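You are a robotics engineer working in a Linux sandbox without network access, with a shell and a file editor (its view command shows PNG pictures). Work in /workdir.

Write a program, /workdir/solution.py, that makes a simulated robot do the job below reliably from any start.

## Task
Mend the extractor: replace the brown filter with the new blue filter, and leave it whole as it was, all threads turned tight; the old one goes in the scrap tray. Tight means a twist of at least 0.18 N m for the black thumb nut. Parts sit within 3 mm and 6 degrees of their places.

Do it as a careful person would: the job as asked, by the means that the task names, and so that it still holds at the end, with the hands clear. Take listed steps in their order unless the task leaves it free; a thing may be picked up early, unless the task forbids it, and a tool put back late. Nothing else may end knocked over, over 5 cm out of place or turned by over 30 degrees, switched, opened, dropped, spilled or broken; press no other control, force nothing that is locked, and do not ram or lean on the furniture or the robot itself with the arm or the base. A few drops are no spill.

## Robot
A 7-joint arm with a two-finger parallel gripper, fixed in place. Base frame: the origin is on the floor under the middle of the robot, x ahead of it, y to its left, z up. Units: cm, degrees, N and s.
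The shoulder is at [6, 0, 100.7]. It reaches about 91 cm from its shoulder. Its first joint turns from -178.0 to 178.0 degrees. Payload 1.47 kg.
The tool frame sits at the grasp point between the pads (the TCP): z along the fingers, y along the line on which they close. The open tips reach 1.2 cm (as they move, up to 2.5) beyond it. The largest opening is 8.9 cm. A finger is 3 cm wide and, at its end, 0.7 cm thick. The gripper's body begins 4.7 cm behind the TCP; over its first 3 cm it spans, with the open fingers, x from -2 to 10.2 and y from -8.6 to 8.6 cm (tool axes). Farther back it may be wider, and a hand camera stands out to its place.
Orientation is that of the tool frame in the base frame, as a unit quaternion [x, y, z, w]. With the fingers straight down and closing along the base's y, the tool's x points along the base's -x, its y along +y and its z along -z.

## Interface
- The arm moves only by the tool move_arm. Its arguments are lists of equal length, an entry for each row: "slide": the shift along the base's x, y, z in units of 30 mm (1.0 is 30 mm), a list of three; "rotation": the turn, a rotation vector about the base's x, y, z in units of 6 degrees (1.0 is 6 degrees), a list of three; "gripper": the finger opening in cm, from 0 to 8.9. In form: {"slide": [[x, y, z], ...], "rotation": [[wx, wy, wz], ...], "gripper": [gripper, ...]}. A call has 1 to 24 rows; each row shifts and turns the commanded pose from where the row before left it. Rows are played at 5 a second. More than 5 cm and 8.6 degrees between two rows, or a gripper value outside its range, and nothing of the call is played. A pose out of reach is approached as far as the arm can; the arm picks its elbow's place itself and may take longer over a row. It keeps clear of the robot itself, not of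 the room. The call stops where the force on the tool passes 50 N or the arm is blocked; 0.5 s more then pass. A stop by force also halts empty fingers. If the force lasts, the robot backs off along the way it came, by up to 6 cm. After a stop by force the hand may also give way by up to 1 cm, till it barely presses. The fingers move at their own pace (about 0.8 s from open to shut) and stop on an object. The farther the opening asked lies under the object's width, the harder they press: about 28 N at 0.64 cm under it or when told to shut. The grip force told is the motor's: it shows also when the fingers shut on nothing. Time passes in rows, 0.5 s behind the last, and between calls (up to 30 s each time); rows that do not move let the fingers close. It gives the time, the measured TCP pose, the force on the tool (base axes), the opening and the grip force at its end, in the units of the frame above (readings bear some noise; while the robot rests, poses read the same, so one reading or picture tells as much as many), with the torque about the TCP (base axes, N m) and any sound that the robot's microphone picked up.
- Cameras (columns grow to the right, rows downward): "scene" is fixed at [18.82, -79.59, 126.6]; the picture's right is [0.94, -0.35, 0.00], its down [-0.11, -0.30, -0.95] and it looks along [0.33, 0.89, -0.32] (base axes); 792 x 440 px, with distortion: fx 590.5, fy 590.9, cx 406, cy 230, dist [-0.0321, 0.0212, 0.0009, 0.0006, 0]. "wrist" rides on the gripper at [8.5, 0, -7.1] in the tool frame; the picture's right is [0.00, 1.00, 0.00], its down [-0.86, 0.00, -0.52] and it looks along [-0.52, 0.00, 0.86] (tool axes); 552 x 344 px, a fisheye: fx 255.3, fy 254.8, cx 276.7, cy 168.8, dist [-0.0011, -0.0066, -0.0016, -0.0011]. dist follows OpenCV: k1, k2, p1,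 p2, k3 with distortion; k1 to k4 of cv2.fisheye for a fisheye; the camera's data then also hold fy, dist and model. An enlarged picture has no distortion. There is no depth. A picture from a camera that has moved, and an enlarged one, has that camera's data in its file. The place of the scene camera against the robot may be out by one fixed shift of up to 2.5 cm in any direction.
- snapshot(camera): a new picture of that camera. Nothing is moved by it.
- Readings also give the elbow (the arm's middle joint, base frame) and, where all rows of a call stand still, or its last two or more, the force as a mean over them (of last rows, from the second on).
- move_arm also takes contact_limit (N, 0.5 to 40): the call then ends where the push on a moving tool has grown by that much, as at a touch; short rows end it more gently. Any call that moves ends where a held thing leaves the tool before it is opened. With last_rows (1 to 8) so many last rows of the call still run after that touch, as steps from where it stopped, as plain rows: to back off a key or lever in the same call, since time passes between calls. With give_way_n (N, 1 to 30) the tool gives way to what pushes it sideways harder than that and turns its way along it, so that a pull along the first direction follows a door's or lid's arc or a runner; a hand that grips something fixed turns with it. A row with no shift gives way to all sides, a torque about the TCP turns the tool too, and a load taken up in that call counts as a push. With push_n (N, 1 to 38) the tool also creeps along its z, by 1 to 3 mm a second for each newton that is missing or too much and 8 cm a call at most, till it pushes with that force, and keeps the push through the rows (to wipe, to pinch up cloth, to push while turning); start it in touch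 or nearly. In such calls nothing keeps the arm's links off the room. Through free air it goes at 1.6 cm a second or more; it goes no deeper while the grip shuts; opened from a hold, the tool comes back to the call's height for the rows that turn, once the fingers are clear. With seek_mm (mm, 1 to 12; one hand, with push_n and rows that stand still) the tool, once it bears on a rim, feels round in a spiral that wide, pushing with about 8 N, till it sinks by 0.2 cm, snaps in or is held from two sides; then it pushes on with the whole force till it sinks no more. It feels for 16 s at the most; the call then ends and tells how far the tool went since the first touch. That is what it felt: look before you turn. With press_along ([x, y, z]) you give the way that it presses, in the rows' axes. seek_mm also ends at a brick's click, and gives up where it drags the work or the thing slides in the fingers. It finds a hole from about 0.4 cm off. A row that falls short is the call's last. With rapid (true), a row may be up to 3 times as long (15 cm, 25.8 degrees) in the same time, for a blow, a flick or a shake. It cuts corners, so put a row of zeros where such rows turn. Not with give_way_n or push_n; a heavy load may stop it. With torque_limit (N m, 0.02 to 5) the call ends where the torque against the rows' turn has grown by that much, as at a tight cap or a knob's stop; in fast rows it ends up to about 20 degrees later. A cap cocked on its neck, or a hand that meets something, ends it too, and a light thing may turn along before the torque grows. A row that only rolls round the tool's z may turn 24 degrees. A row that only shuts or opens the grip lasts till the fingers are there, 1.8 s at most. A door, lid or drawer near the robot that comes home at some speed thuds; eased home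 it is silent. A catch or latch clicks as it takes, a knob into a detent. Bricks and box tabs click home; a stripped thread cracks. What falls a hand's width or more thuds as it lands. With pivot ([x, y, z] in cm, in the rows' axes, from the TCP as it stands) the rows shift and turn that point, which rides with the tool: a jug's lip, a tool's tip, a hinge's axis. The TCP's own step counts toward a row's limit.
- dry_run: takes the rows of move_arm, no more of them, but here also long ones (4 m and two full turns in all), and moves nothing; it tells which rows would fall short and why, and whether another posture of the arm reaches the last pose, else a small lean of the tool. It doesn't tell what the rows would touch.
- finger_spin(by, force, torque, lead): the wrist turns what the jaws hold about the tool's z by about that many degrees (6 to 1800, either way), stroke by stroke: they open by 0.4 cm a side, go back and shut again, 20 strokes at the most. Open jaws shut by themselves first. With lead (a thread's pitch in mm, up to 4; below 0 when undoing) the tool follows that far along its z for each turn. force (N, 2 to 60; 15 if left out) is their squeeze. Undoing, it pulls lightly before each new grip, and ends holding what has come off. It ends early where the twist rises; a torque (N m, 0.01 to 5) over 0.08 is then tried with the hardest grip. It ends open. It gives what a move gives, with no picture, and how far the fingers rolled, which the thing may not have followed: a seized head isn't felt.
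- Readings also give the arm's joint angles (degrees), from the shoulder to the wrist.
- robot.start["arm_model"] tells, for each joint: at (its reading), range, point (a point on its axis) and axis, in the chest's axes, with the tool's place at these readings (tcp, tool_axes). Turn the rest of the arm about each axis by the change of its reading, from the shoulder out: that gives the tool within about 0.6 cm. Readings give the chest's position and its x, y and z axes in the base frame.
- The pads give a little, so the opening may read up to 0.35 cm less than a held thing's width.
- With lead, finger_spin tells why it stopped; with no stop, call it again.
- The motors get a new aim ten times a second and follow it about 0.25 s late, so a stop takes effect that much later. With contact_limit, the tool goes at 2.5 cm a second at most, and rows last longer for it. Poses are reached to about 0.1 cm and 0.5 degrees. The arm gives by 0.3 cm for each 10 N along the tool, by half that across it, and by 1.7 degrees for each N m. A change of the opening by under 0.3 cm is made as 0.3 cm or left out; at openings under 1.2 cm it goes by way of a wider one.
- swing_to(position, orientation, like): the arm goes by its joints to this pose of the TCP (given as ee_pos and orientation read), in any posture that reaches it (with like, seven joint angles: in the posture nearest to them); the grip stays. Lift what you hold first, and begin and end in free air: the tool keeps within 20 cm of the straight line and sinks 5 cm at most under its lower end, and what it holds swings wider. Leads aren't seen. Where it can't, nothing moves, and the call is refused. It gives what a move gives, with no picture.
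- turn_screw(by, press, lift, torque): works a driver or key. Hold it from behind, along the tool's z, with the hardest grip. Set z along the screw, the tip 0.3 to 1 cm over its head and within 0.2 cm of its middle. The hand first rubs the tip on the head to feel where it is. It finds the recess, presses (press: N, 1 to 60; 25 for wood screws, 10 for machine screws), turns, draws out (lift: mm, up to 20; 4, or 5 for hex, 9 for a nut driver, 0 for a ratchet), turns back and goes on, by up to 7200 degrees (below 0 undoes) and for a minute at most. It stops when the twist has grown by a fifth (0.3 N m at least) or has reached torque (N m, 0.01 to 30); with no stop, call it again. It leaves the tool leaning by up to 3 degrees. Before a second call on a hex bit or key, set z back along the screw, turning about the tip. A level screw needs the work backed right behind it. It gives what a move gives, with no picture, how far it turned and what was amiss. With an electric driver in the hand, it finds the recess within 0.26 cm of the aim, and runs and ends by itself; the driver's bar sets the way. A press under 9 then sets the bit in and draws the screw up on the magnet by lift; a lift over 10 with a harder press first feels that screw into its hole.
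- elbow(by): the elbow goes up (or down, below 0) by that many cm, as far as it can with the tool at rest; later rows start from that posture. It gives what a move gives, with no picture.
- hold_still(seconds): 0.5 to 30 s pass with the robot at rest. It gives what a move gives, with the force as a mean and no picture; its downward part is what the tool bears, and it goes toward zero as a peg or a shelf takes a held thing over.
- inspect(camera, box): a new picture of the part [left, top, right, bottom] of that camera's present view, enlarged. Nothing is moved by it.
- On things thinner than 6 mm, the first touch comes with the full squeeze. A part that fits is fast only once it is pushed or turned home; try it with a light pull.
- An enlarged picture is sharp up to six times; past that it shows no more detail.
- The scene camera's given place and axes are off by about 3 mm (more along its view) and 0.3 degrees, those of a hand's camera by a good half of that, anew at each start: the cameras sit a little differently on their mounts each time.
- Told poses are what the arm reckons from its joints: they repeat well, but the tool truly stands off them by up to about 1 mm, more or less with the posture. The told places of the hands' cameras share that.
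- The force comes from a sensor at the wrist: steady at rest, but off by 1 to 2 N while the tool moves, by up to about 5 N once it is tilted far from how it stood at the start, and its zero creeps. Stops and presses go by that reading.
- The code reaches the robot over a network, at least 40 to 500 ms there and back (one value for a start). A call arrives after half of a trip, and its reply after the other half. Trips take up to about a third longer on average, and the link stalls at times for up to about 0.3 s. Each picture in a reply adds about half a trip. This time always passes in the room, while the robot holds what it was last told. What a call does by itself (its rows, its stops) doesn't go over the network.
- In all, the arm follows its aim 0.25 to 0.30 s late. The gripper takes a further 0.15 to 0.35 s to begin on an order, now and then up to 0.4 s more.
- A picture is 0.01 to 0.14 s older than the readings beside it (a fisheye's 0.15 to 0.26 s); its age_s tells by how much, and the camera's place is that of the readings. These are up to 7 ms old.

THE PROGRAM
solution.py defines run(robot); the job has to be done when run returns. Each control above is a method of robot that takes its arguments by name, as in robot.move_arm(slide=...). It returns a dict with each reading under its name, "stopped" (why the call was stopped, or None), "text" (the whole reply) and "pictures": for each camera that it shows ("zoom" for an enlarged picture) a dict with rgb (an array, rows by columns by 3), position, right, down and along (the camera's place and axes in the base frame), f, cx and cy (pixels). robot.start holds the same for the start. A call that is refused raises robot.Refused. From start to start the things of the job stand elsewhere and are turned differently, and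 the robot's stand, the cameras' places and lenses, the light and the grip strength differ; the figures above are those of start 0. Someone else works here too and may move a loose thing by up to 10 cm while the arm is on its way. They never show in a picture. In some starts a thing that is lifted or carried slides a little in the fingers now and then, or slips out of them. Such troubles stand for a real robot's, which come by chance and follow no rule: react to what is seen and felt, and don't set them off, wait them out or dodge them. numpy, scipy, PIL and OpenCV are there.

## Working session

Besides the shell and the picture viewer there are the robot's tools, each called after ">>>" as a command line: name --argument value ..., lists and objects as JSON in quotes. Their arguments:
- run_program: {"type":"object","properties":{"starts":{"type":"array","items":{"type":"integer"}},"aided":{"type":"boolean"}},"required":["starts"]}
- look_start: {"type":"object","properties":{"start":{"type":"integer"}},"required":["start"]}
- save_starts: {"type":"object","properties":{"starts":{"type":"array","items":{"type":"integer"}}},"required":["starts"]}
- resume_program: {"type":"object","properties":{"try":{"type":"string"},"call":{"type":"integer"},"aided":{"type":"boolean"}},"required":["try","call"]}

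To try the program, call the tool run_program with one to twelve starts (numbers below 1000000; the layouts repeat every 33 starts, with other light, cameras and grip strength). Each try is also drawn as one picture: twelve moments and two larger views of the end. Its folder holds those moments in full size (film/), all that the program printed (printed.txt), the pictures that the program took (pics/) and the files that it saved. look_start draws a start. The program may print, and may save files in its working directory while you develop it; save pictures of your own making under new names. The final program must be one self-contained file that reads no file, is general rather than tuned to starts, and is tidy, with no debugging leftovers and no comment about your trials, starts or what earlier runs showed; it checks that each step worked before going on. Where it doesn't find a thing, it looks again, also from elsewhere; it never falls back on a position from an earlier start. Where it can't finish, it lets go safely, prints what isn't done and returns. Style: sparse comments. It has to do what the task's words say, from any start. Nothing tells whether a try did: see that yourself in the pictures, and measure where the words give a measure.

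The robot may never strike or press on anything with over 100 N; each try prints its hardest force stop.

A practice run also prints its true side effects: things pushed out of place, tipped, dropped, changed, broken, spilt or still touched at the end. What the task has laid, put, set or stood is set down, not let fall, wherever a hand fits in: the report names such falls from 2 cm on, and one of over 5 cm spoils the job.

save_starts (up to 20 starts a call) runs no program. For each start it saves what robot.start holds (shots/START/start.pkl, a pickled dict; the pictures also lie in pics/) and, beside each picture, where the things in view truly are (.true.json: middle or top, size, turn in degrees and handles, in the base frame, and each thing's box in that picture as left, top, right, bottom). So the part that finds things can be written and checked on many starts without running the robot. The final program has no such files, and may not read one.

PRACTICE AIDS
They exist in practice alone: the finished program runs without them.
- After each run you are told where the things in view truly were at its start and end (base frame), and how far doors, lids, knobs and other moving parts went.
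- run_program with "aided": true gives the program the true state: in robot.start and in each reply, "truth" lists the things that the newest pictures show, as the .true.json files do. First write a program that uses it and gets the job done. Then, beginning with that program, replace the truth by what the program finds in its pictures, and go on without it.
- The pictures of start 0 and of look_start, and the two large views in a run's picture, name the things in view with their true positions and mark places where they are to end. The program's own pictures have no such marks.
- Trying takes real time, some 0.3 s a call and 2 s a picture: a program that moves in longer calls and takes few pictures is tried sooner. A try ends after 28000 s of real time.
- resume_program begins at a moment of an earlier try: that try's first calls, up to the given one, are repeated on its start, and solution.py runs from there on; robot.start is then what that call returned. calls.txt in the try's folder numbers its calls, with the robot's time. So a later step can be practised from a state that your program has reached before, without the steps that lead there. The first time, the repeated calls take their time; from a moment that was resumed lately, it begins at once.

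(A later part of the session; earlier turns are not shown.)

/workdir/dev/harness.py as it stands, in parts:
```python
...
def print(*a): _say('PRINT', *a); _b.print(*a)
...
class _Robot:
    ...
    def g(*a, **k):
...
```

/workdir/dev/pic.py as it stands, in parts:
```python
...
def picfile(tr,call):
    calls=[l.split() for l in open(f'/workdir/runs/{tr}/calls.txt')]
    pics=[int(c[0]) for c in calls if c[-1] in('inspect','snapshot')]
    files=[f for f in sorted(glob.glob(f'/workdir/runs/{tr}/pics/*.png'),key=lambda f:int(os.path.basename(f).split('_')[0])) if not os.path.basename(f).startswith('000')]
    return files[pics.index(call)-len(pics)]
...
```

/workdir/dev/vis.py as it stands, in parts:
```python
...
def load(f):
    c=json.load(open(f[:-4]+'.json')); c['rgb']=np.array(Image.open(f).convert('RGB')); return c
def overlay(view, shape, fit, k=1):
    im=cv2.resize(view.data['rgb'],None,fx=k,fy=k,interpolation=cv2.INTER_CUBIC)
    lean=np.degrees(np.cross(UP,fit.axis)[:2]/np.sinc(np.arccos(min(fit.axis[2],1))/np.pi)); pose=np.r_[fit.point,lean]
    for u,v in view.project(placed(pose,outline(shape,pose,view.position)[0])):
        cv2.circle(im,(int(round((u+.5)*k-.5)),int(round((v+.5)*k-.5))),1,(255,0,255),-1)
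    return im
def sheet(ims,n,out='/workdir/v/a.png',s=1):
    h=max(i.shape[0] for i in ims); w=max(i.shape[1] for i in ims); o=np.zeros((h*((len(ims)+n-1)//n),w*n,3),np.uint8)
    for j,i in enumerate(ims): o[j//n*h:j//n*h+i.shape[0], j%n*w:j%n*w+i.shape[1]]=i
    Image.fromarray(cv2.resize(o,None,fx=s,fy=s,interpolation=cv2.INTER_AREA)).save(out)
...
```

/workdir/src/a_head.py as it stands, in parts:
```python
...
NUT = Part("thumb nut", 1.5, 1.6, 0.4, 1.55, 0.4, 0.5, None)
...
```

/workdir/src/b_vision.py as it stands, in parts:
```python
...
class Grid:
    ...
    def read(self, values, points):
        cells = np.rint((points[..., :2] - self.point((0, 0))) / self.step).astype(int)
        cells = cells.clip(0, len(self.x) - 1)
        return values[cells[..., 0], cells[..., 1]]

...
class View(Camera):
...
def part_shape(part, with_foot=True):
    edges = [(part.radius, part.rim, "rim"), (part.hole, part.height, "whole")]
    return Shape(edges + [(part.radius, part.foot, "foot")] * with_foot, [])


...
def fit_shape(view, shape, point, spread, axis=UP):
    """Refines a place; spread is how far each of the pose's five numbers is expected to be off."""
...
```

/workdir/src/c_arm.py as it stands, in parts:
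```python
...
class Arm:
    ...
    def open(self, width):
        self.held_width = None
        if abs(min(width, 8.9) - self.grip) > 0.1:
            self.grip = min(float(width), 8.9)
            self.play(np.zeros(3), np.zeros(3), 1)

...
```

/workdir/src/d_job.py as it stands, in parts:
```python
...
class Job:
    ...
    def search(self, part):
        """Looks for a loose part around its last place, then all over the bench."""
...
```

```bash
cd /workdir && ls runs | tail -30; cat dev/lg.sh; cat dev/sum.py; grep -n '#' runs/015_start9/log.txt | awk '{print}' | cut -c1-200 | sed -n '60,175p'
```

```text
008_start20
008_start29
008_start31
008_start8
009_start0
010_start0
011_start0
012_start0
013_start0
013_start5
014_start1
014_start14
014_start2
014_start20
014_start29
014_start3
014_start31
014_start8
015_start10
015_start11
015_start12
015_start13
015_start15
015_start35
015_start36
015_start4
015_start5
015_start6
015_start7
015_start9
#!/bin/bash
# lg.sh TRY [from-pattern] [n]: compact log
sed -n "/${2:-.}/,\$p" /workdir/runs/$1/log.txt | sed 's/  */ /g; s/ j3\/7 [-0-9.]* [-0-9.]*//; s/ Tz -\?0.0[01]\?//; s/contact_limit/cl/' | cut -c1-${W:-200} | head -${3:-1000}
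# sum.py PREFIX : one line per try: troubles, searches, unexplained moves, in-hand slides
import sys,glob,re,numpy as np
for d in sorted(glob.glob('/workdir/runs/%s*'%sys.argv[1]),key=lambda d:int(d.split('start')[1])):
    L=open(d+'/log.txt').read().split('\n'); ev=[]; last={}; cur=None; holds=[]
    for l in L:
        m=re.search(r'> shift (\w+ ?\w*?) (park|scrap|thread|start_nut)',l)
        if m: cur=m.group(1); holds=[]
        m=re.search(r'^ *([\d.]+) +TRUE (.*?) \[(.*?)\]',l)
        if m:
            p=np.array(m.group(3).split(),float); n=m.group(2)
            if n in last and np.linalg.norm(p-last[n])>.6 and (cur is None or cur.split()[0] not in n.replace('thumb nut','thumb')): ev.append('%s MOVED %s %.1f'%(m.group(1),n,np.linalg.norm(p-last[n])))
            last[n]=p
        m=re.search(r'^ *([\d.]+) +hold \[(.*?)\] \[(.*?)\]',l)
        if m:
            h=np.array(m.group(2).split(),float); ax=np.array(m.group(3).split(),float)
            if holds and (np.linalg.norm(h-holds[-1][0])>.2 or np.linalg.norm(ax-holds[-1][1])>.07): ev.append('%s SLID %s %s'%(m.group(1),cur,(h-holds[-1][0]).round(1)))
            holds.append((h,ax))
        m=re.search(r'^ *([\d.]+) +(! TROUBLE in .*|> search .*|PRINT .*|< reach_for False|< set_down False)',l)
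        if m: ev.append(m.group(1)+' '+m.group(2)[:90])
    print(d.split('/')[-1],'seek',sum('seek_mm' in l for l in L),'press',sum('give_way' in l for l in L),'|',' ; '.join(ev[:int(sys.argv[2]) if len(sys.argv)>2 else 6]))
185: 295.0         #60 move  [42.84 29.76 94.07] y39 t0.1 F [0.2, -0.1, 0.0] Tz 0.0 w 7.28 j3/7 20.7 0.4 
186: 295.0         #61 inspect {'box': [184, 50, 374, 240]}
194: 296.7         #62 move  [42.93 29.65 94.08] y39 t0.1 F [0.0, -0.2, 0.0] Tz 0.01 w 7.28 j3/7 20.6 0.8 
195: 300.6         #63 move {'contact_limit': 3.5} [42.88 29.53 86.98] y39 t0.1 F [0.4, 0.2, 0.0] Tz 0.0 w 7.28 j3/7 20.3 2.8 
198: 302.7     #64 move  [42.88 29.59 87.03] y39 t0.0 F [-0.1, 0.1, 0.0] Tz 0.01 w 5.6 j3/7 20.4 2.6 
201: 305.7       #65 move {'contact_limit': 10} [42.96 29.61 91.85] y39 t0.0 F [-0.1, 0.0, -0.2] Tz 0.0 w 5.6 j3/7 20.6 1.0 
204: 305.7         #66 inspect {'box': [175, 125, 384, 334]}
212: 307.6       #67 move  [42.88 29.6  93.95] y39 t0.0 F [0.1, 0.1, -0.3] Tz 0.0 w 5.6 j3/7 20.6 0.6 
214: 309.9       #68 move  [42.51 45.02 94.01] y51 t0.1 F [0.1, 0.1, -0.3] Tz 0.01 w 5.6 j3/7 25.3 7.4 
216: 311.0       #69 elbo {'by': 10} [42.49 45.   94.  ] y51 t0.1 F [0.1, 0.2, -0.4] Tz 0.01 w 5.6 j3/7 25.3 7.3 
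217: 312.8       #70 move  [42.47 45.07 86.97] y51 t-0.0 F [0.2, 0.2, -0.2] Tz 0.01 w 5.6 j3/7 24.0 8.4 
219: 316.4       #71 move {'contact_limit': 6} [42.48 44.96 80.51] y51 t-0.0 F [0.1, -0.1, 0.0] Tz 0.01 w 5.6 j3/7 21.9 10.6 
222: 316.4         #72 inspect {'box': [176, 125, 385, 334]}
226: 319.2       #73 move {'contact_limit': 4} [42.49 45.04 77.23] y51 t-0.0 F [0.3, -0.1, -0.2] Tz 0.0 w 5.6 j3/7 20.7 11.6 
228: 321.4       #74 move {'contact_limit': 3} [42.55 44.99 76.44] y51 t-0.0 F [0.2, 0.2, 0.4] Tz 0.0 w 5.6 j3/7 20.3 11.7 STOP row 7: contact
230: 323.0       #75 move  [42.55 44.99 76.44] y51 t-0.0 F [0.2, 0.2, 0.1] Tz 0.0 w 7.07 j3/7 20.3 11.7 
231: 324.6       #76 move  [42.51 44.96 80.56] y51 t-0.0 F [0.3, 0.0, -0.3] Tz 0.0 w 7.07 j3/7 21.8 10.5 
237: 326.3       #77 move  [42.51 44.98 80.54] y51 t-0.0 F [0.3, 0.2, -0.3] Tz 0.0 w 7.38 j3/7 21.8 10.5 
239: 328.8         #78 move  [42.49 45.   94.  ] y51 t-0.0 F [0.1, -0.1, -0.3] Tz 0.0 w 7.38 j3/7 24.7 7.1 
240: 330.9         #79 move  [42.88 29.59 93.99] y39 t-0.1 F [0.2, 0.1, 0.1] Tz 0.0 w 7.38 j3/7 20.3 0.4 
241: 330.9         #80 inspect {'box': [183, 48, 374, 239]}
249: 332.6         #81 move  [42.81 29.71 93.98] y39 t-0.1 F [0.1, 0.0, -0.4] Tz 0.01 w 7.38 j3/7 20.4 0.5 
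250: 337.5         #82 move {'contact_limit': 3.5} [42.83 29.69 84.65] y39 t0.3 F [0.1, -0.2, -0.2] Tz 0.01 w 7.38 j3/7 19.8 4.1 
253: 339.5     #83 move  [42.83 29.68 84.66] y39 t0.3 F [0.2, 0.0, 0.1] Tz 0.01 w 5.6 j3/7 19.8 4.1 
256: 343.5       #84 move {'contact_limit': 10} [42.87 29.69 91.85] y39 t0.2 F [0.0, 0.1, -0.4] Tz 0.0 w 5.6 j3/7 20.4 1.4 
259: 343.5         #85 inspect {'box': [173, 128, 387, 342]}
268: 345.4       #86 move  [42.85 29.66 94.06] y39 t0.3 F [0.3, -0.1, -0.5] Tz 0.0 w 5.6 j3/7 20.4 0.9 
270: 349.6       #87 move  [ 65.11 -10.94  93.96] y-11 t-0.2 F [0.3, 0.2, -0.2] Tz 0.0 w 5.6 j3/7 -4.0 -1.0 
272: 351.5       #88 move  [ 65.01 -10.97  87.04] y-10 t0.3 F [0.3, 0.1, -0.5] Tz 0.0 w 5.6 j3/7 -3.7 -1.9 
274: 355.1       #89 move {'contact_limit': 6} [ 65.06 -10.99  80.58] y-11 t-0.2 F [0.1, 0.1, -0.3] Tz 0.01 w 5.6 j3/7 -3.8 -1.3 
277: 355.1         #90 inspect {'box': [174, 128, 386, 341]}
282: 358.0       #91 move {'contact_limit': 4} [ 64.99 -10.99  77.28] y-11 t-0.0 F [0.2, 0.1, -0.1] Tz 0.0 w 5.6 j3/7 -3.4 -1.8 
284: 359.9       #92 move {'contact_limit': 3} [ 64.94 -10.91  76.48] y-11 t-0.0 F [0.2, 0.3, 0.4] Tz 0.01 w 5.6 j3/7 -3.3 -1.8 STOP row 6: contact
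286: 361.6       #93 move  [ 64.95 -10.91  76.48] y-11 t-0.0 F [0.3, 0.1, -0.1] Tz 0.01 w 7.07 j3/7 -3.3 -1.8 
287: 363.4       #94 move  [ 64.93 -10.88  81.44] y-11 t-0.0 F [0.4, 0.1, 0.0] Tz 0.01 w 7.07 j3/7 -3.6 -1.5 
292: 365.8       #95 move  [ 65.   -10.91  93.98] y-11 t-0.0 F [0.2, 0.0, -0.1] Tz 0.0 w 7.07 j3/7 -4.0 -1.1 
293: 368.6       #96 move  [ 47.91   1.09 106.99] y1 t30.2 F [0.7, -0.6, -0.7] Tz 0.05 w 7.07 j3/7 2.0 -1.2 
294: 368.6       #97 snapshot {}
299: 370.9       #98 move  [ 47.94   1.08 106.99] y1 t30.2 F [0.9, -0.8, -0.6] Tz 0.08 w 7.38 j3/7 2.0 -1.3 
301: 374.1         #99 move  [42.89 29.66 93.96] y79 t35.8 F [0.7, -1.4, -0.7] Tz 0.09 w 7.38 j3/7 -24.7 -82.4 
302: 374.1         #100 inspect {'box': [190, 135, 365, 311]}
310: 375.8         #101 move  [42.9  29.63 93.99] y79 t35.8 F [0.8, -1.5, -0.4] Tz 0.09 w 7.38 j3/7 -24.9 -82.9 
311: 381.4         #102 move {'contact_limit': 3.5} [42.87 29.66 82.74] y79 t35.8 F [0.9, -1.6, -0.5] Tz 0.1 w 7.38 j3/7 -24.5 -115.6 
314: 384.0     #103 move  [42.9  29.61 82.76] y79 t36.0 F [0.8, -1.6, -0.6] Tz 0.1 w 5.6 j3/7 -24.7 -115.6 
316: 389.0       #104 move {'contact_limit': 10} [42.83 29.6  92.58] y79 t36.0 F [0.6, -1.6, -1.4] Tz 0.07 w 5.6 j3/7 -23.4 -87.1 
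319: 389.0         #105 inspect {'box': [180, 147, 379, 344]}
326: 390.6       #106 move  [42.91 29.67 93.95] y79 t36.0 F [0.8, -1.6, -1.1] Tz 0.09 w 5.6 j3/7 -22.8 -83.8 
328: 395.2       #107 move  [38.5  10.25 97.97] y-39 t36.2 F [0.7, 0.3, -0.7] Tz -0.03 w 5.6 j3/7 43.4 65.9 
330: 396.8       #108 elbo {'by': 10} [38.5  10.27 98.05] y-39 t36.1 F [0.6, 0.3, -0.7] Tz -0.03 w 5.6 j3/7 14.3 90.2 
332: 396.8       #109 snapshot {}
337: 399.5       #110 move  [50.08  0.81 93.9 ] y-29 t36.0 F [0.6, 0.0, -1.1] Tz 0.0 w 5.6 j3/7 -2.0 76.1 
339: 401.3       #111 move  [49.96  0.93 87.04] y-29 t35.9 F [0.7, 0.1, -0.8] Tz -0.01 w 5.6 j3/7 2.0 99.2 
341: 404.5       #112 move {'contact_limit': 6} [49.99  0.88 81.63] y-28 t36.3 F [0.7, -0.1, -0.8] Tz 0.01 w 5.6 j3/7 2.2 122.1 
344: 404.5         #113 inspect {'box': [180, 146, 378, 344]}
348: 407.3       #114 move {'contact_limit': 4} [50.07  1.03 78.43] y-29 t35.9 F [0.4, -0.1, -0.8] Tz 0.01 w 5.6 j3/7 2.8 132.7 
350: 409.4       #115 move {'contact_limit': 3} [50.06  1.06 77.56] y-29 t35.9 F [0.3, 0.1, -0.6] Tz 0.01 w 5.6 j3/7 3.0 135.4 STOP row 7: contact
352: 411.0       #116 move  [50.07  1.05 77.56] y-29 t35.9 F [0.5, 0.2, -0.4] Tz 0.0 w 7.07 j3/7 3.0 135.4 
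353: 412.8       #117 move  [50.1   1.06 82.67] y-29 t35.9 F [0.7, 0.0, -0.6] Tz 0.0 w 7.07 j3/7 2.4 116.8 
358: 415.0           #118 move  [50.07  1.07 94.05] y-29 t35.9 F [0.5, -0.2, -0.4] Tz 0.02 w 7.07 j3/7 -0.1 76.1 
359: 417.0           #119 move  [ 47.99   0.77 106.96] y1 t30.0 F [0.9, -0.8, -0.8] Tz 0.09 w 7.07 j3/7 -22.8 16.7 
360: 417.0           #120 snapshot {}
362: 417.0       #121 inspect {'box': [225, 121, 331, 227]}
373: 419.3     #122 move  [ 48.     0.78 106.95] y1 t30.0 F [0.8, -0.8, -0.8] Tz 0.09 w 7.07 j3/7 -22.7 16.7 
374: 424.1     #123 move  [53.28 55.88 93.94] y50 t35.9 F [0.9, -1.7, -1.2] Tz 0.17 w 7.38 j3/7 -0.3 0.5 
375: 425.9     #124 move  [53.33 55.89 87.1 ] y50 t36.0 F [0.7, -1.8, -1.1] Tz 0.16 w 7.38 j3/7 0.4 -0.1 
376: 428.7     #125 move {'contact_limit': 6} [53.18 55.86 82.44] y50 t36.0 F [0.7, -1.8, -1.1] Tz 0.16 w 7.38 j3/7 0.2 0.2 
377: 428.7     #126 inspect {'box': [197, 151, 362, 316]}
386: 430.5       #127 move  [53.52 55.82 82.51] y50 t36.0 F [0.7, -1.7, -1.1] Tz 0.15 w 7.38 j3/7 -0.1 0.5 
387: 431.7       #128 move  [53.42 55.72 82.46] y50 t36.0 F [0.9, -1.7, -0.9] Tz 0.17 w 7.38 j3/7 -0.1 0.5 
388: 434.7       #129 move {'contact_limit': 3.5} [53.39 55.87 77.42] y50 t36.0 F [0.7, -1.8, -1.0] Tz 0.16 w 7.38 j3/7 -0.3 0.8 
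390: 436.7     #130 move  [53.38 55.87 77.46] y50 t36.1 F [0.7, -1.3, -1.2] Tz 0.14 w 5.6 j3/7 0.0 0.5 
392: 438.3     #131 move  [53.41 55.82 81.38] y50 t36.0 F [0.9, -1.5, -1.6] Tz 0.16 w 5.6 j3/7 0.1 0.5 
395: 438.3       #132 inspect {'box': [179, 148, 380, 344]}
403: 441.2         #133 move  [53.43 55.83 94.01] y50 t36.0 F [0.7, -2.0, -1.6] Tz 0.18 w 5.6 j3/7 0.7 0.5 
405: 444.4         #134 move  [35.56 29.71 94.03] y-2 t36.0 F [1.0, -0.7, -1.4] Tz 0.08 w 5.6 j3/7 -29.8 100.2 
407: 445.5         #135 elbo {'by': 10} [35.58 29.73 94.04] y-1 t36.0 F [1.0, -0.6, -1.4] Tz 0.07 w 5.6 j3/7 -29.7 100.1 
408: 445.5         #136 inspect {'box': [192, 54, 363, 225]}
412: 445.5         #137 inspect {'box': [179, 148, 380, 344]}
416: 447.9       #138 move  [42.89 29.76 94.06] y-2 t36.1 F [0.9, -0.6, -1.4] Tz 0.07 w 5.6 j3/7 -36.6 92.0 
418: 449.2       #139 move  [42.84 29.75 92.02] y-1 t35.9 F [0.8, -0.4, -1.3] Tz 0.07 w 5.6 j3/7 -36.9 94.3 
421: 451.8     #140 move {'contact_limit': 3} [42.9  29.8  90.44] y-1 t35.9 F [1.0, -0.9, -1.2] Tz 0.1 w 5.6 j3/7 -37.1 96.6 
423: 455.8     #141 move {'contact_limit': 5} [42.94 29.78 83.35] y-1 t35.9 F [0.8, -0.8, -1.2] Tz 0.08 w 5.6 j3/7 -43.1 110.6 
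425: 457.8     #142 move {'contact_limit': 4} [42.93 29.79 82.66] y-1 t35.9 F [0.7, -0.8, -0.9] Tz 0.09 w 5.6 j3/7 -43.0 112.4 STOP row 6: contact
427: 459.6     #143 move  [42.93 29.79 82.66] y-1 t35.9 F [0.8, -0.6, -0.8] Tz 0.07 w 7.07 j3/7 -43.0 112.4 
428: 461.8     #144 move  [42.89 29.74 94.  ] y-1 t36.0 F [0.9, -0.8, -1.1] Tz 0.08 w 7.07 j3/7 -37.9 91.6 
430: 461.8       #145 inspect {'box': [191, 137, 366, 312]}
440: 464.3     #146 move  [42.9  29.73 93.97] y-1 t36.0 F [0.8, -0.6, -1.3] Tz 0.08 w 7.35 j3/7 -37.9 91.7 
441: 468.6     #147 move  [ 65.04 -10.99  93.92] y-11 t0.1 F [0.2, 0.1, -0.2] Tz 0.01 w 7.35 j3/7 -118.9 21.5 
442: 470.5     #148 elbo {'by': 10} [ 64.99 -10.95  93.99] y-11 t0.0 F [0.2, 0.3, -0.1] Tz 0.01 w 7.35 j3/7 -170.9 2.8 
443: 472.3     #149 move  [ 65.02 -11.1   86.94] y-10 t0.1 F [0.2, 0.3, -0.4] Tz 0.0 w 7.35 j3/7 -157.4 8.3 
444: 475.5     #150 move {'contact_limit': 6} [ 64.98 -11.02  81.48] y-10 t0.1 F [0.2, 0.1, -0.1] Tz 0.01 w 7.35 j3/7 -147.9 14.8 
445: 475.5     #151 inspect {'box': [189, 98, 369, 278]}
454: 477.3       #152 move  [ 64.98 -10.97  81.49] y-11 t-0.1 F [0.3, 0.1, -0.3] Tz 0.01 w 7.35 j3/7 -148.0 15.3 
455: 480.3       #153 move {'contact_limit': 3.5} [ 64.96 -11.01  76.46] y-11 t-0.1 F [0.0, 0.1, -0.3] Tz 0.01 w 7.35 j3/7 -146.7 18.8 
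457: 482.3     #154 move  [ 64.98 -11.01  76.5 ] y-11 t-0.1 F [-0.3, -0.1, 2.4] Tz 0.03 w 5.6 j3/7 -146.6 18.7 
459: 483.9     #155 move  [ 64.96 -10.93  80.48] y-11 t0.0 F [0.2, 0.2, -0.6] Tz 0.0 w 5.6 j3/7 -143.7 17.9 
462: 483.9       #156 inspect {'box': [173, 128, 386, 341]}
470: 486.9         #157 move  [ 64.98 -10.97  94.04] y-11 t0.0 F [0.0, 0.4, -0.6] Tz 0.0 w 5.6 j3/7 -139.6 13.2 
472: 491.2         #158 move  [39.32 26.75 93.93] y39 t-0.1 F [0.2, 0.1, -0.5] Tz 0.02 w 5.6 j3/7 -115.2 -12.9 
474: 492.5         #159 elbo {'by': 10} [39.33 26.79 93.96] y39 t-0.1 F [0.2, 0.0, -0.6] Tz 0.01 w 5.6 j3/7 -127.2 -7.8 
476: 492.5         #160 inspect {'box': [174, 0, 384, 193]}
480: 492.5         #161 inspect {'box': [176, 128, 388, 340]}
484: 494.8       #162 move  [42.89 29.71 94.  ] y39 t-0.1 F [0.2, 0.2, -0.5] Tz 0.01 w 5.6 j3/7 -114.3 5.0 
486: 496.2       #163 move  [42.87 29.71 91.49] y39 t0.3 F [0.3, 0.0, -0.6] Tz 0.01 w 5.6 j3/7 -111.1 9.0 
489: 498.8     #164 move {'contact_limit': 3} [42.86 29.72 89.9 ] y39 t0.3 F [0.4, 0.0, -0.5] Tz 0.0 w 5.6 j3/7 -112.5 11.3 
491: 501.8     #165 move {'contact_limit': 5} [42.88 29.71 85.19] y39 t0.3 F [0.2, 0.3, -0.7] Tz 0.0 w 5.6 j3/7 -116.1 18.9 
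493: 503.5     #166 move {'contact_limit': 4} [42.91 29.75 84.73] y39 t0.3 F [0.2, 0.0, 0.0] Tz 0.01 w 5.6 j3/7 -116.8 19.5 STOP row 4: contact
495: 505.3     #167 move  [42.91 29.74 84.73] y39 t0.3 F [0.2, 0.1, -0.3] Tz 0.01 w 7.07 j3/7 -116.8 19.5 
496: 507.3     #168 move  [42.85 29.77 93.97] y39 t0.3 F [0.2, 0.1, -0.4] Tz 0.0 w 7.07 j3/7 -101.5 8.8 
498: 507.3       #169 inspect {'box': [183, 50, 374, 241]}
508: 509.0     #170 move  [42.85 29.77 93.95] y39 t0.3 F [0.1, 0.3, -0.5] Tz 0.01 w 7.38 j3/7 -101.6 8.8 
509: 511.0     #171 move  [42.61 44.25 94.01] y51 t-0.1 F [-0.5, 0.3, -0.5] Tz 0.01 w 7.38 j3/7 -90.7 33.8 
510: 512.2     #172 elbo {'by': 10} [42.65 44.19 94.04] y51 t-0.2 F [0.2, 0.3, -0.3] Tz 0.0 w 7.38 j3/7 -92.0 33.3 
511: 513.6     #173 move  [42.79 44.56 89.68] y50 t0.2 F [-0.1, 0.2, -0.5] Tz 0.01 w 7.38 j3/7 -89.1 36.8 
514: 514.9   #174 move  [42.97 44.47 91.89] y50 t0.5 F [0.1, 0.2, -0.3] Tz 0.01 w 7.38 j3/7 -93.7 34.4 
517: 516.1   #175 move  [43.04 44.38 93.39] y50 t0.5 F [0.4, 0.3, -0.3] Tz 0.0 w 7.38 j3/7 -89.6 35.1 
```

```bash
cd /workdir && cat dev/vis.py; cat dev/pic.py; grep -n 'pick_up thumb' -A28 runs/015_start13/log.txt | cut -c1-170 | head -50
```

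```text
import pickle, json, glob, sys, time
from PIL import Image
exec(open('/workdir/src/a_head.py').read()+open('/workdir/src/b_vision.py').read())
np.set_printoptions(precision=2,suppress=True,linewidth=170)
Z=np.zeros(6); FULL=[BROWN,PAPER,FELT,COVER,NUT]
def load(f):
    c=json.load(open(f[:-4]+'.json')); c['rgb']=np.array(Image.open(f).convert('RGB')); return c
def overlay(view, shape, fit, k=1):
    im=cv2.resize(view.data['rgb'],None,fx=k,fy=k,interpolation=cv2.INTER_CUBIC)
    lean=np.degrees(np.cross(UP,fit.axis)[:2]/np.sinc(np.arccos(min(fit.axis[2],1))/np.pi)); pose=np.r_[fit.point,lean]
    for u,v in view.project(placed(pose,outline(shape,pose,view.position)[0])):
        cv2.circle(im,(int(round((u+.5)*k-.5)),int(round((v+.5)*k-.5))),1,(255,0,255),-1)
    return im
def sheet(ims,n,out='/workdir/v/a.png',s=1):
    h=max(i.shape[0] for i in ims); w=max(i.shape[1] for i in ims); o=np.zeros((h*((len(ims)+n-1)//n),w*n,3),np.uint8)
    for j,i in enumerate(ims): o[j//n*h:j//n*h+i.shape[0], j%n*w:j%n*w+i.shape[1]]=i
    Image.fromarray(cv2.resize(o,None,fx=s,fy=s,interpolation=cv2.INTER_AREA)).save(out)
def tilt(f): return round(float(np.degrees(np.arccos(min(1,f.axis[2])))),1)
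# pic.py TRY call [call...] : the pictures taken at these calls
import sys,glob,re,os
def picfile(tr,call):
    calls=[l.split() for l in open(f'/workdir/runs/{tr}/calls.txt')]
    pics=[int(c[0]) for c in calls if c[-1] in('inspect','snapshot')]
    files=[f for f in sorted(glob.glob(f'/workdir/runs/{tr}/pics/*.png'),key=lambda f:int(os.path.basename(f).split('_')[0])) if not os.path.basename(f).startswith('000')]
    return files[pics.index(call)-len(pics)]
if __name__=='__main__': print(' '.join(picfile(sys.argv[1],int(c)) for c in sys.argv[2:]))
642: 518.1   > pick_up thumb nut
643- 518.1     < best_hand [47.10 0] 
644- 519.7     #216 move  [49.4  25.44 94.04] y30 t0.1 F [0.0, -0.2, 0.3] Tz 0.01 w 4.72 j3/7 -22.1 -2.1 
645- 521.7     #217 move  [44.95 41.92 94.  ] y47 t-0.2 F [-0.2, 0.0, 0.4] Tz 0.01 w 4.72 j3/7 -11.9 -3.2 
646- 523.2     #218 move  [45.05 41.97 87.04] y47 t0.0 F [0.0, 0.1, 0.3] Tz 0.01 w 4.72 j3/7 -13.4 -4.7 
647- 526.4     #219 move {'contact_limit': 6} [44.96 41.92 81.1 ] y47 t-0.2 F [0.2, -0.3, 0.3] Tz 0.01 w 4.72 j3/7 -12.2 -5.0 
648- 526.4     #220 inspect {'box': [207, 114, 343, 250]}
649- 526.4     < find_part [[[44.97 41.94] 0.65]] 
650- 526.4     < fit_shape Fit([45.02 41.98 73.98] lean 0.1 sup 0.62) 
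651- 526.4     < find_part [[[45.09 42.06] 0.65]] 
652- 526.4     < fit_shape Fit([45.02 41.98 73.99] lean 0.1 sup 0.62) 
653- 526.4     > search thumb nut
654- 526.4       > lookout [44.97 41.94 74.04]
655- 528.8         #221 move  [44.92 41.92 94.17] y47 t-0.2 F [-0.2, -0.1, 0.0] Tz 0.0 w 4.72 j3/7 -12.4 -2.9 
656- 530.6         #222 move  [ 40.86  37.51 106.92] y47 t30.1 F [-0.2, -0.3, 0.8] Tz 0.0 w 4.72 j3/7 -13.7 4.7 
657- 530.6         #223 snapshot {}
658- 530.6       < find_part [[[44.97 42.14] 0.86] [[31.37 42.54] 0.52] [[45.97 28.74] 0.42]] 
659- 530.6       #224 inspect {'box': [234, 109, 317, 192]}
660- 530.6       < find_part [[[44.97 41.9 ] 0.65]] 
661- 530.6       < fit_shape Fit([45.03 41.95 74.13] lean 0.2 sup 0.96) 
662- 530.6       < face_likeness 1.00 
663- 530.6       < spot Fit([45.03 41.95 74.13] lean 0.2 sup 0.96) 
664- 530.6     < best_hand [47.07 0] 
665- 532.8     #225 move  [45.05 41.98 94.01] y47 t0.3 F [0.2, 0.0, 0.4] Tz 0.0 w 4.72 j3/7 -14.2 -4.0 
666- 534.4     #226 move  [45.06 41.99 87.06] y47 t-0.1 F [-0.1, -0.2, 0.2] Tz 0.01 w 4.72 j3/7 -12.9 -4.4 
667- 537.5     #227 move {'contact_limit': 6} [45.02 41.92 81.19] y47 t-0.1 F [0.0, -0.2, 0.1] Tz 0.01 w 4.72 j3/7 -13.8 -6.2 
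668- 537.5     #228 inspect {'box': [208, 114, 344, 250]}
669- 537.5     < find_part [[[45.03 42.07] 0.68]] 
670- 537.5     < fit_shape Fit([45.   41.99 74.01] lean 0.6 sup 0.71) 
```

```bash
cd /workdir && cat > /tmp/t.py <<'E'
exec(open('/workdir/dev/vis.py').read()); sys.path.insert(0,'/workdir/dev'); from pic import picfile
import re
ims=[]
for tr in ['015_start13','015_start5','015_start4','015_start6','015_start7','015_start10']:
    L=open(f'/workdir/runs/{tr}/log.txt').read()
    mount=np.array(re.search(r'mount \[(.*?)\]',L).group(1).split(),float)
    S=L[L.rindex('> pick_up thumb nut'):]
    m=re.search(r'#(\d+) inspect.*\n.*\n.*?fit_shape Fit\(\[(.*?)\]',S)
    if not m: continue
    call=int(m.group(1)); p=np.array(m.group(2).split(),float)
    v=View(load(picfile(tr,call)),mount)
    f=fit_shape(v,part_shape(NUT),p,[1,1,.3,3,3]); g=fit_shape(v,part_shape(NUT,False),p,[1,1,.3,3,3])
    print(tr,f.point,round(f.support,2),g.point,round(g.support,2),v.data['rgb'].shape)
    im=overlay(v,part_shape(NUT),f); h,w=im.shape[:2]; ims.append(cv2.resize(im[h//5:-h//5,w//5:-w//5],(380,380)))
sheet(ims,3)
E
python3 /tmp/t.py
```

```text
015_start13 [45.02 41.98 73.98] 0.62 [45.04 42.   74.02] 0.73 (552, 552, 3)
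015_start5 [39.12 45.27 74.18] 0.62 [39.01 45.1  73.92] 0.7 (552, 552, 3)
015_start4 [39.78 32.66 74.19] 0.81 [39.8  32.63 74.25] 0.93 (552, 552, 3)
015_start6 [53.59  8.54 74.08] 0.96 [53.62  8.55 74.11] 1.0 (552, 552, 3)
015_start7 [39.58 31.99 74.04] 0.77 [39.61 32.02 74.09] 0.78 (552, 552, 3)
015_start10 [42.73 42.23 74.4 ] 0.64 [42.59 42.09 74.14] 0.73 (552, 552, 3)
```

View /workdir/v/a.png

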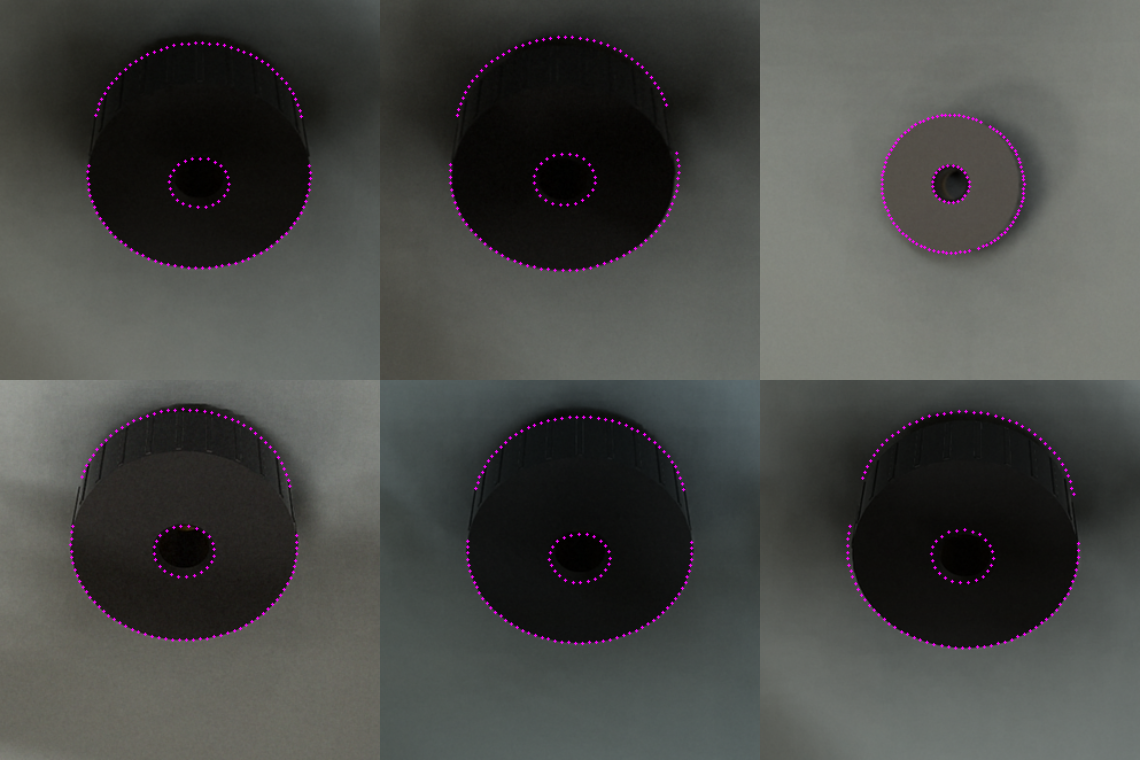

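```bash
cd /workdir && grep -n 'TROUBLE' runs/015_start9/log.txt | head; grep -n 'left the tool' -B14 -A12 runs/015_start9/log.txt | cut -c1-230; ls runs/015_start9 runs/015_start9/film; cat runs/015_start9/printed.txt | head -20
```

```text
120: 253.9     ! TROUBLE in set_down the part slipped out of the fingers
512: 513.6   ! TROUBLE in pick_up the hand did not get to [42.6 45.  87. ]: out of reach
515: 514.9 ! TROUBLE in recover the hand did not get to [42.8 44.6 94. ]: out of reach
526: 522.7   ! TROUBLE in pick_up the hand did not get to [42.6 45.  87. ]: out of reach
529: 523.9 ! TROUBLE in recover the hand did not get to [42.9 44.6 94. ]: out of reach
537: 528.4   ! TROUBLE in pick_up the hand did not get to [42.6 45.  94. ]: out of reach
546: 534.4   ! TROUBLE in pick_up the hand did not get to [42.6 45.  87. ]: out of reach
104- 247.8         < fit_shape Fit([43.22 29.93 88.85] lean 0.4 sup 0.18) 
105- 247.8         < fit_shape Fit([42.94 29.81 88.35] lean 0.8 sup 0.22) 
106- 247.8         < fit_shape Fit([43.15 29.98 89.34] lean 0.2 sup 0.14) 
107- 247.8         < fit_shape Fit([42.96 29.85 89.72] lean 2.9 sup 0.50) 
108- 247.8       < gauge True 
109- 247.8         hold [-0.24  0.03  3.1 ] [ 0.01  0.01 -1.  ] world [42.71 29.56 89.38]
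110- 247.8   > park thumb nut
111- 247.8     < free_spot [39.  13.5 74. ] 
112- 247.8     > set_down [39.  13.5 74. ]
113- 247.8       < best_hand [22.25 0] 
114- 250.2       #36 move  [42.84 29.7  93.98] y40 t0.2 F [0.3, -0.1, -0.2] Tz 0.0 w 2.87 j3/7 20.6 -0.7 
115- 250.2             TRUE black thumb nut [42.8 29.7 91.7] yaw -125.0 tilt 1
116- 252.4       #37 move  [39.22 13.64 93.96] y22 t-0.0 F [0.3, -0.2, -0.2] Tz 0.0 w 2.87 j3/7 11.0 -3.3 
117- 252.4             TRUE black thumb nut [39.2 13.6 91.7] yaw -143.0 tilt 1
118: 253.9       #38 move  [39.29 13.58 87.02] y22 t-0.4 F [0.1, -0.3, 0.0] Tz 0.0 w 0.0 j3/7 11.5 -3.3 STOP row 5: the held thing left the tool
119- 253.9             TRUE black thumb nut [39.2 13.6 74.8] yaw -143.0 tilt 0
120- 253.9     ! TROUBLE in set_down the part slipped out of the fingers
121- 253.9 > recover
122- 256.0   #39 move  [39.28 13.58 87.02] y22 t-0.3 F [-0.1, -0.1, 0.0] Tz 0.0 w 4.69 j3/7 11.5 -3.3 
123- 257.8   #40 move  [39.25 13.61 94.03] y22 t-0.3 F [0.1, -0.3, 0.0] Tz 0.0 w 4.69 j3/7 10.6 -3.9 
124- 257.8 > shift cover park
125- 257.8   > take_off cover
126- 257.8     > reach_onto_rod cover
127- 257.8       < best_hand [38.82 0] 
128- 259.6       #41 move  [39.26 13.61 94.02] y22 t-0.3 F [0.2, -0.3, -0.1] Tz 0.01 w 7.49 j3/7 10.6 -3.9 
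129- 259.6       > measure_rod 38.82 0
130- 261.8         #42 move  [42.96 29.64 93.96] y39 t-0.3 F [0.1, 0.0, 0.2] Tz 0.0 w 7.49 j3/7 20.7 0.8 
runs/015_start9:
calls.txt
film
film.png
log.txt
map.png
pics
printed.txt
solution.py
state023.pkl
state038.pkl
state040.pkl
state058.pkl
state076.pkl
state094.pkl
state121.pkl
state145.pkl
state169.pkl
state173.pkl
state174.pkl
state176.pkl
state180.pkl
state181.pkl
state183.pkl
state184.pkl
state185.pkl

runs/015_start9/film:
00_0s.png
01_12s.png
02_32s.png
03_45s.png
04_182s.png
05_256s.png
06_301s.png
07_337s.png
08_374s.png
09_417s.png
10_495s.png
11_534s.png
(f"the hand did not get to {place.round(1)}: {stopped or 'out of reach'}")
<run_path>.Trouble: the hand did not get to [42.6 45.  87. ]: out of reach

calls 188 sim 534.4 real 655 done False ['253:the part slipped out of the fingers', '513:the hand did not get to [42.6 45.  87. ]: out of reach', '514:the hand did not get to [42.8 44.6 94. ]: out of reach', '522:the hand did not get to [42.6 45.  87. ]: out of reach', '523:the hand did not get to [42.9 44.6 94. ]: out of reach', '528:the hand did not get to [42.6 45.  94. ]: out of reach', '534:the hand did not get to [42.6 45.  87. ]: out of reach']
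```

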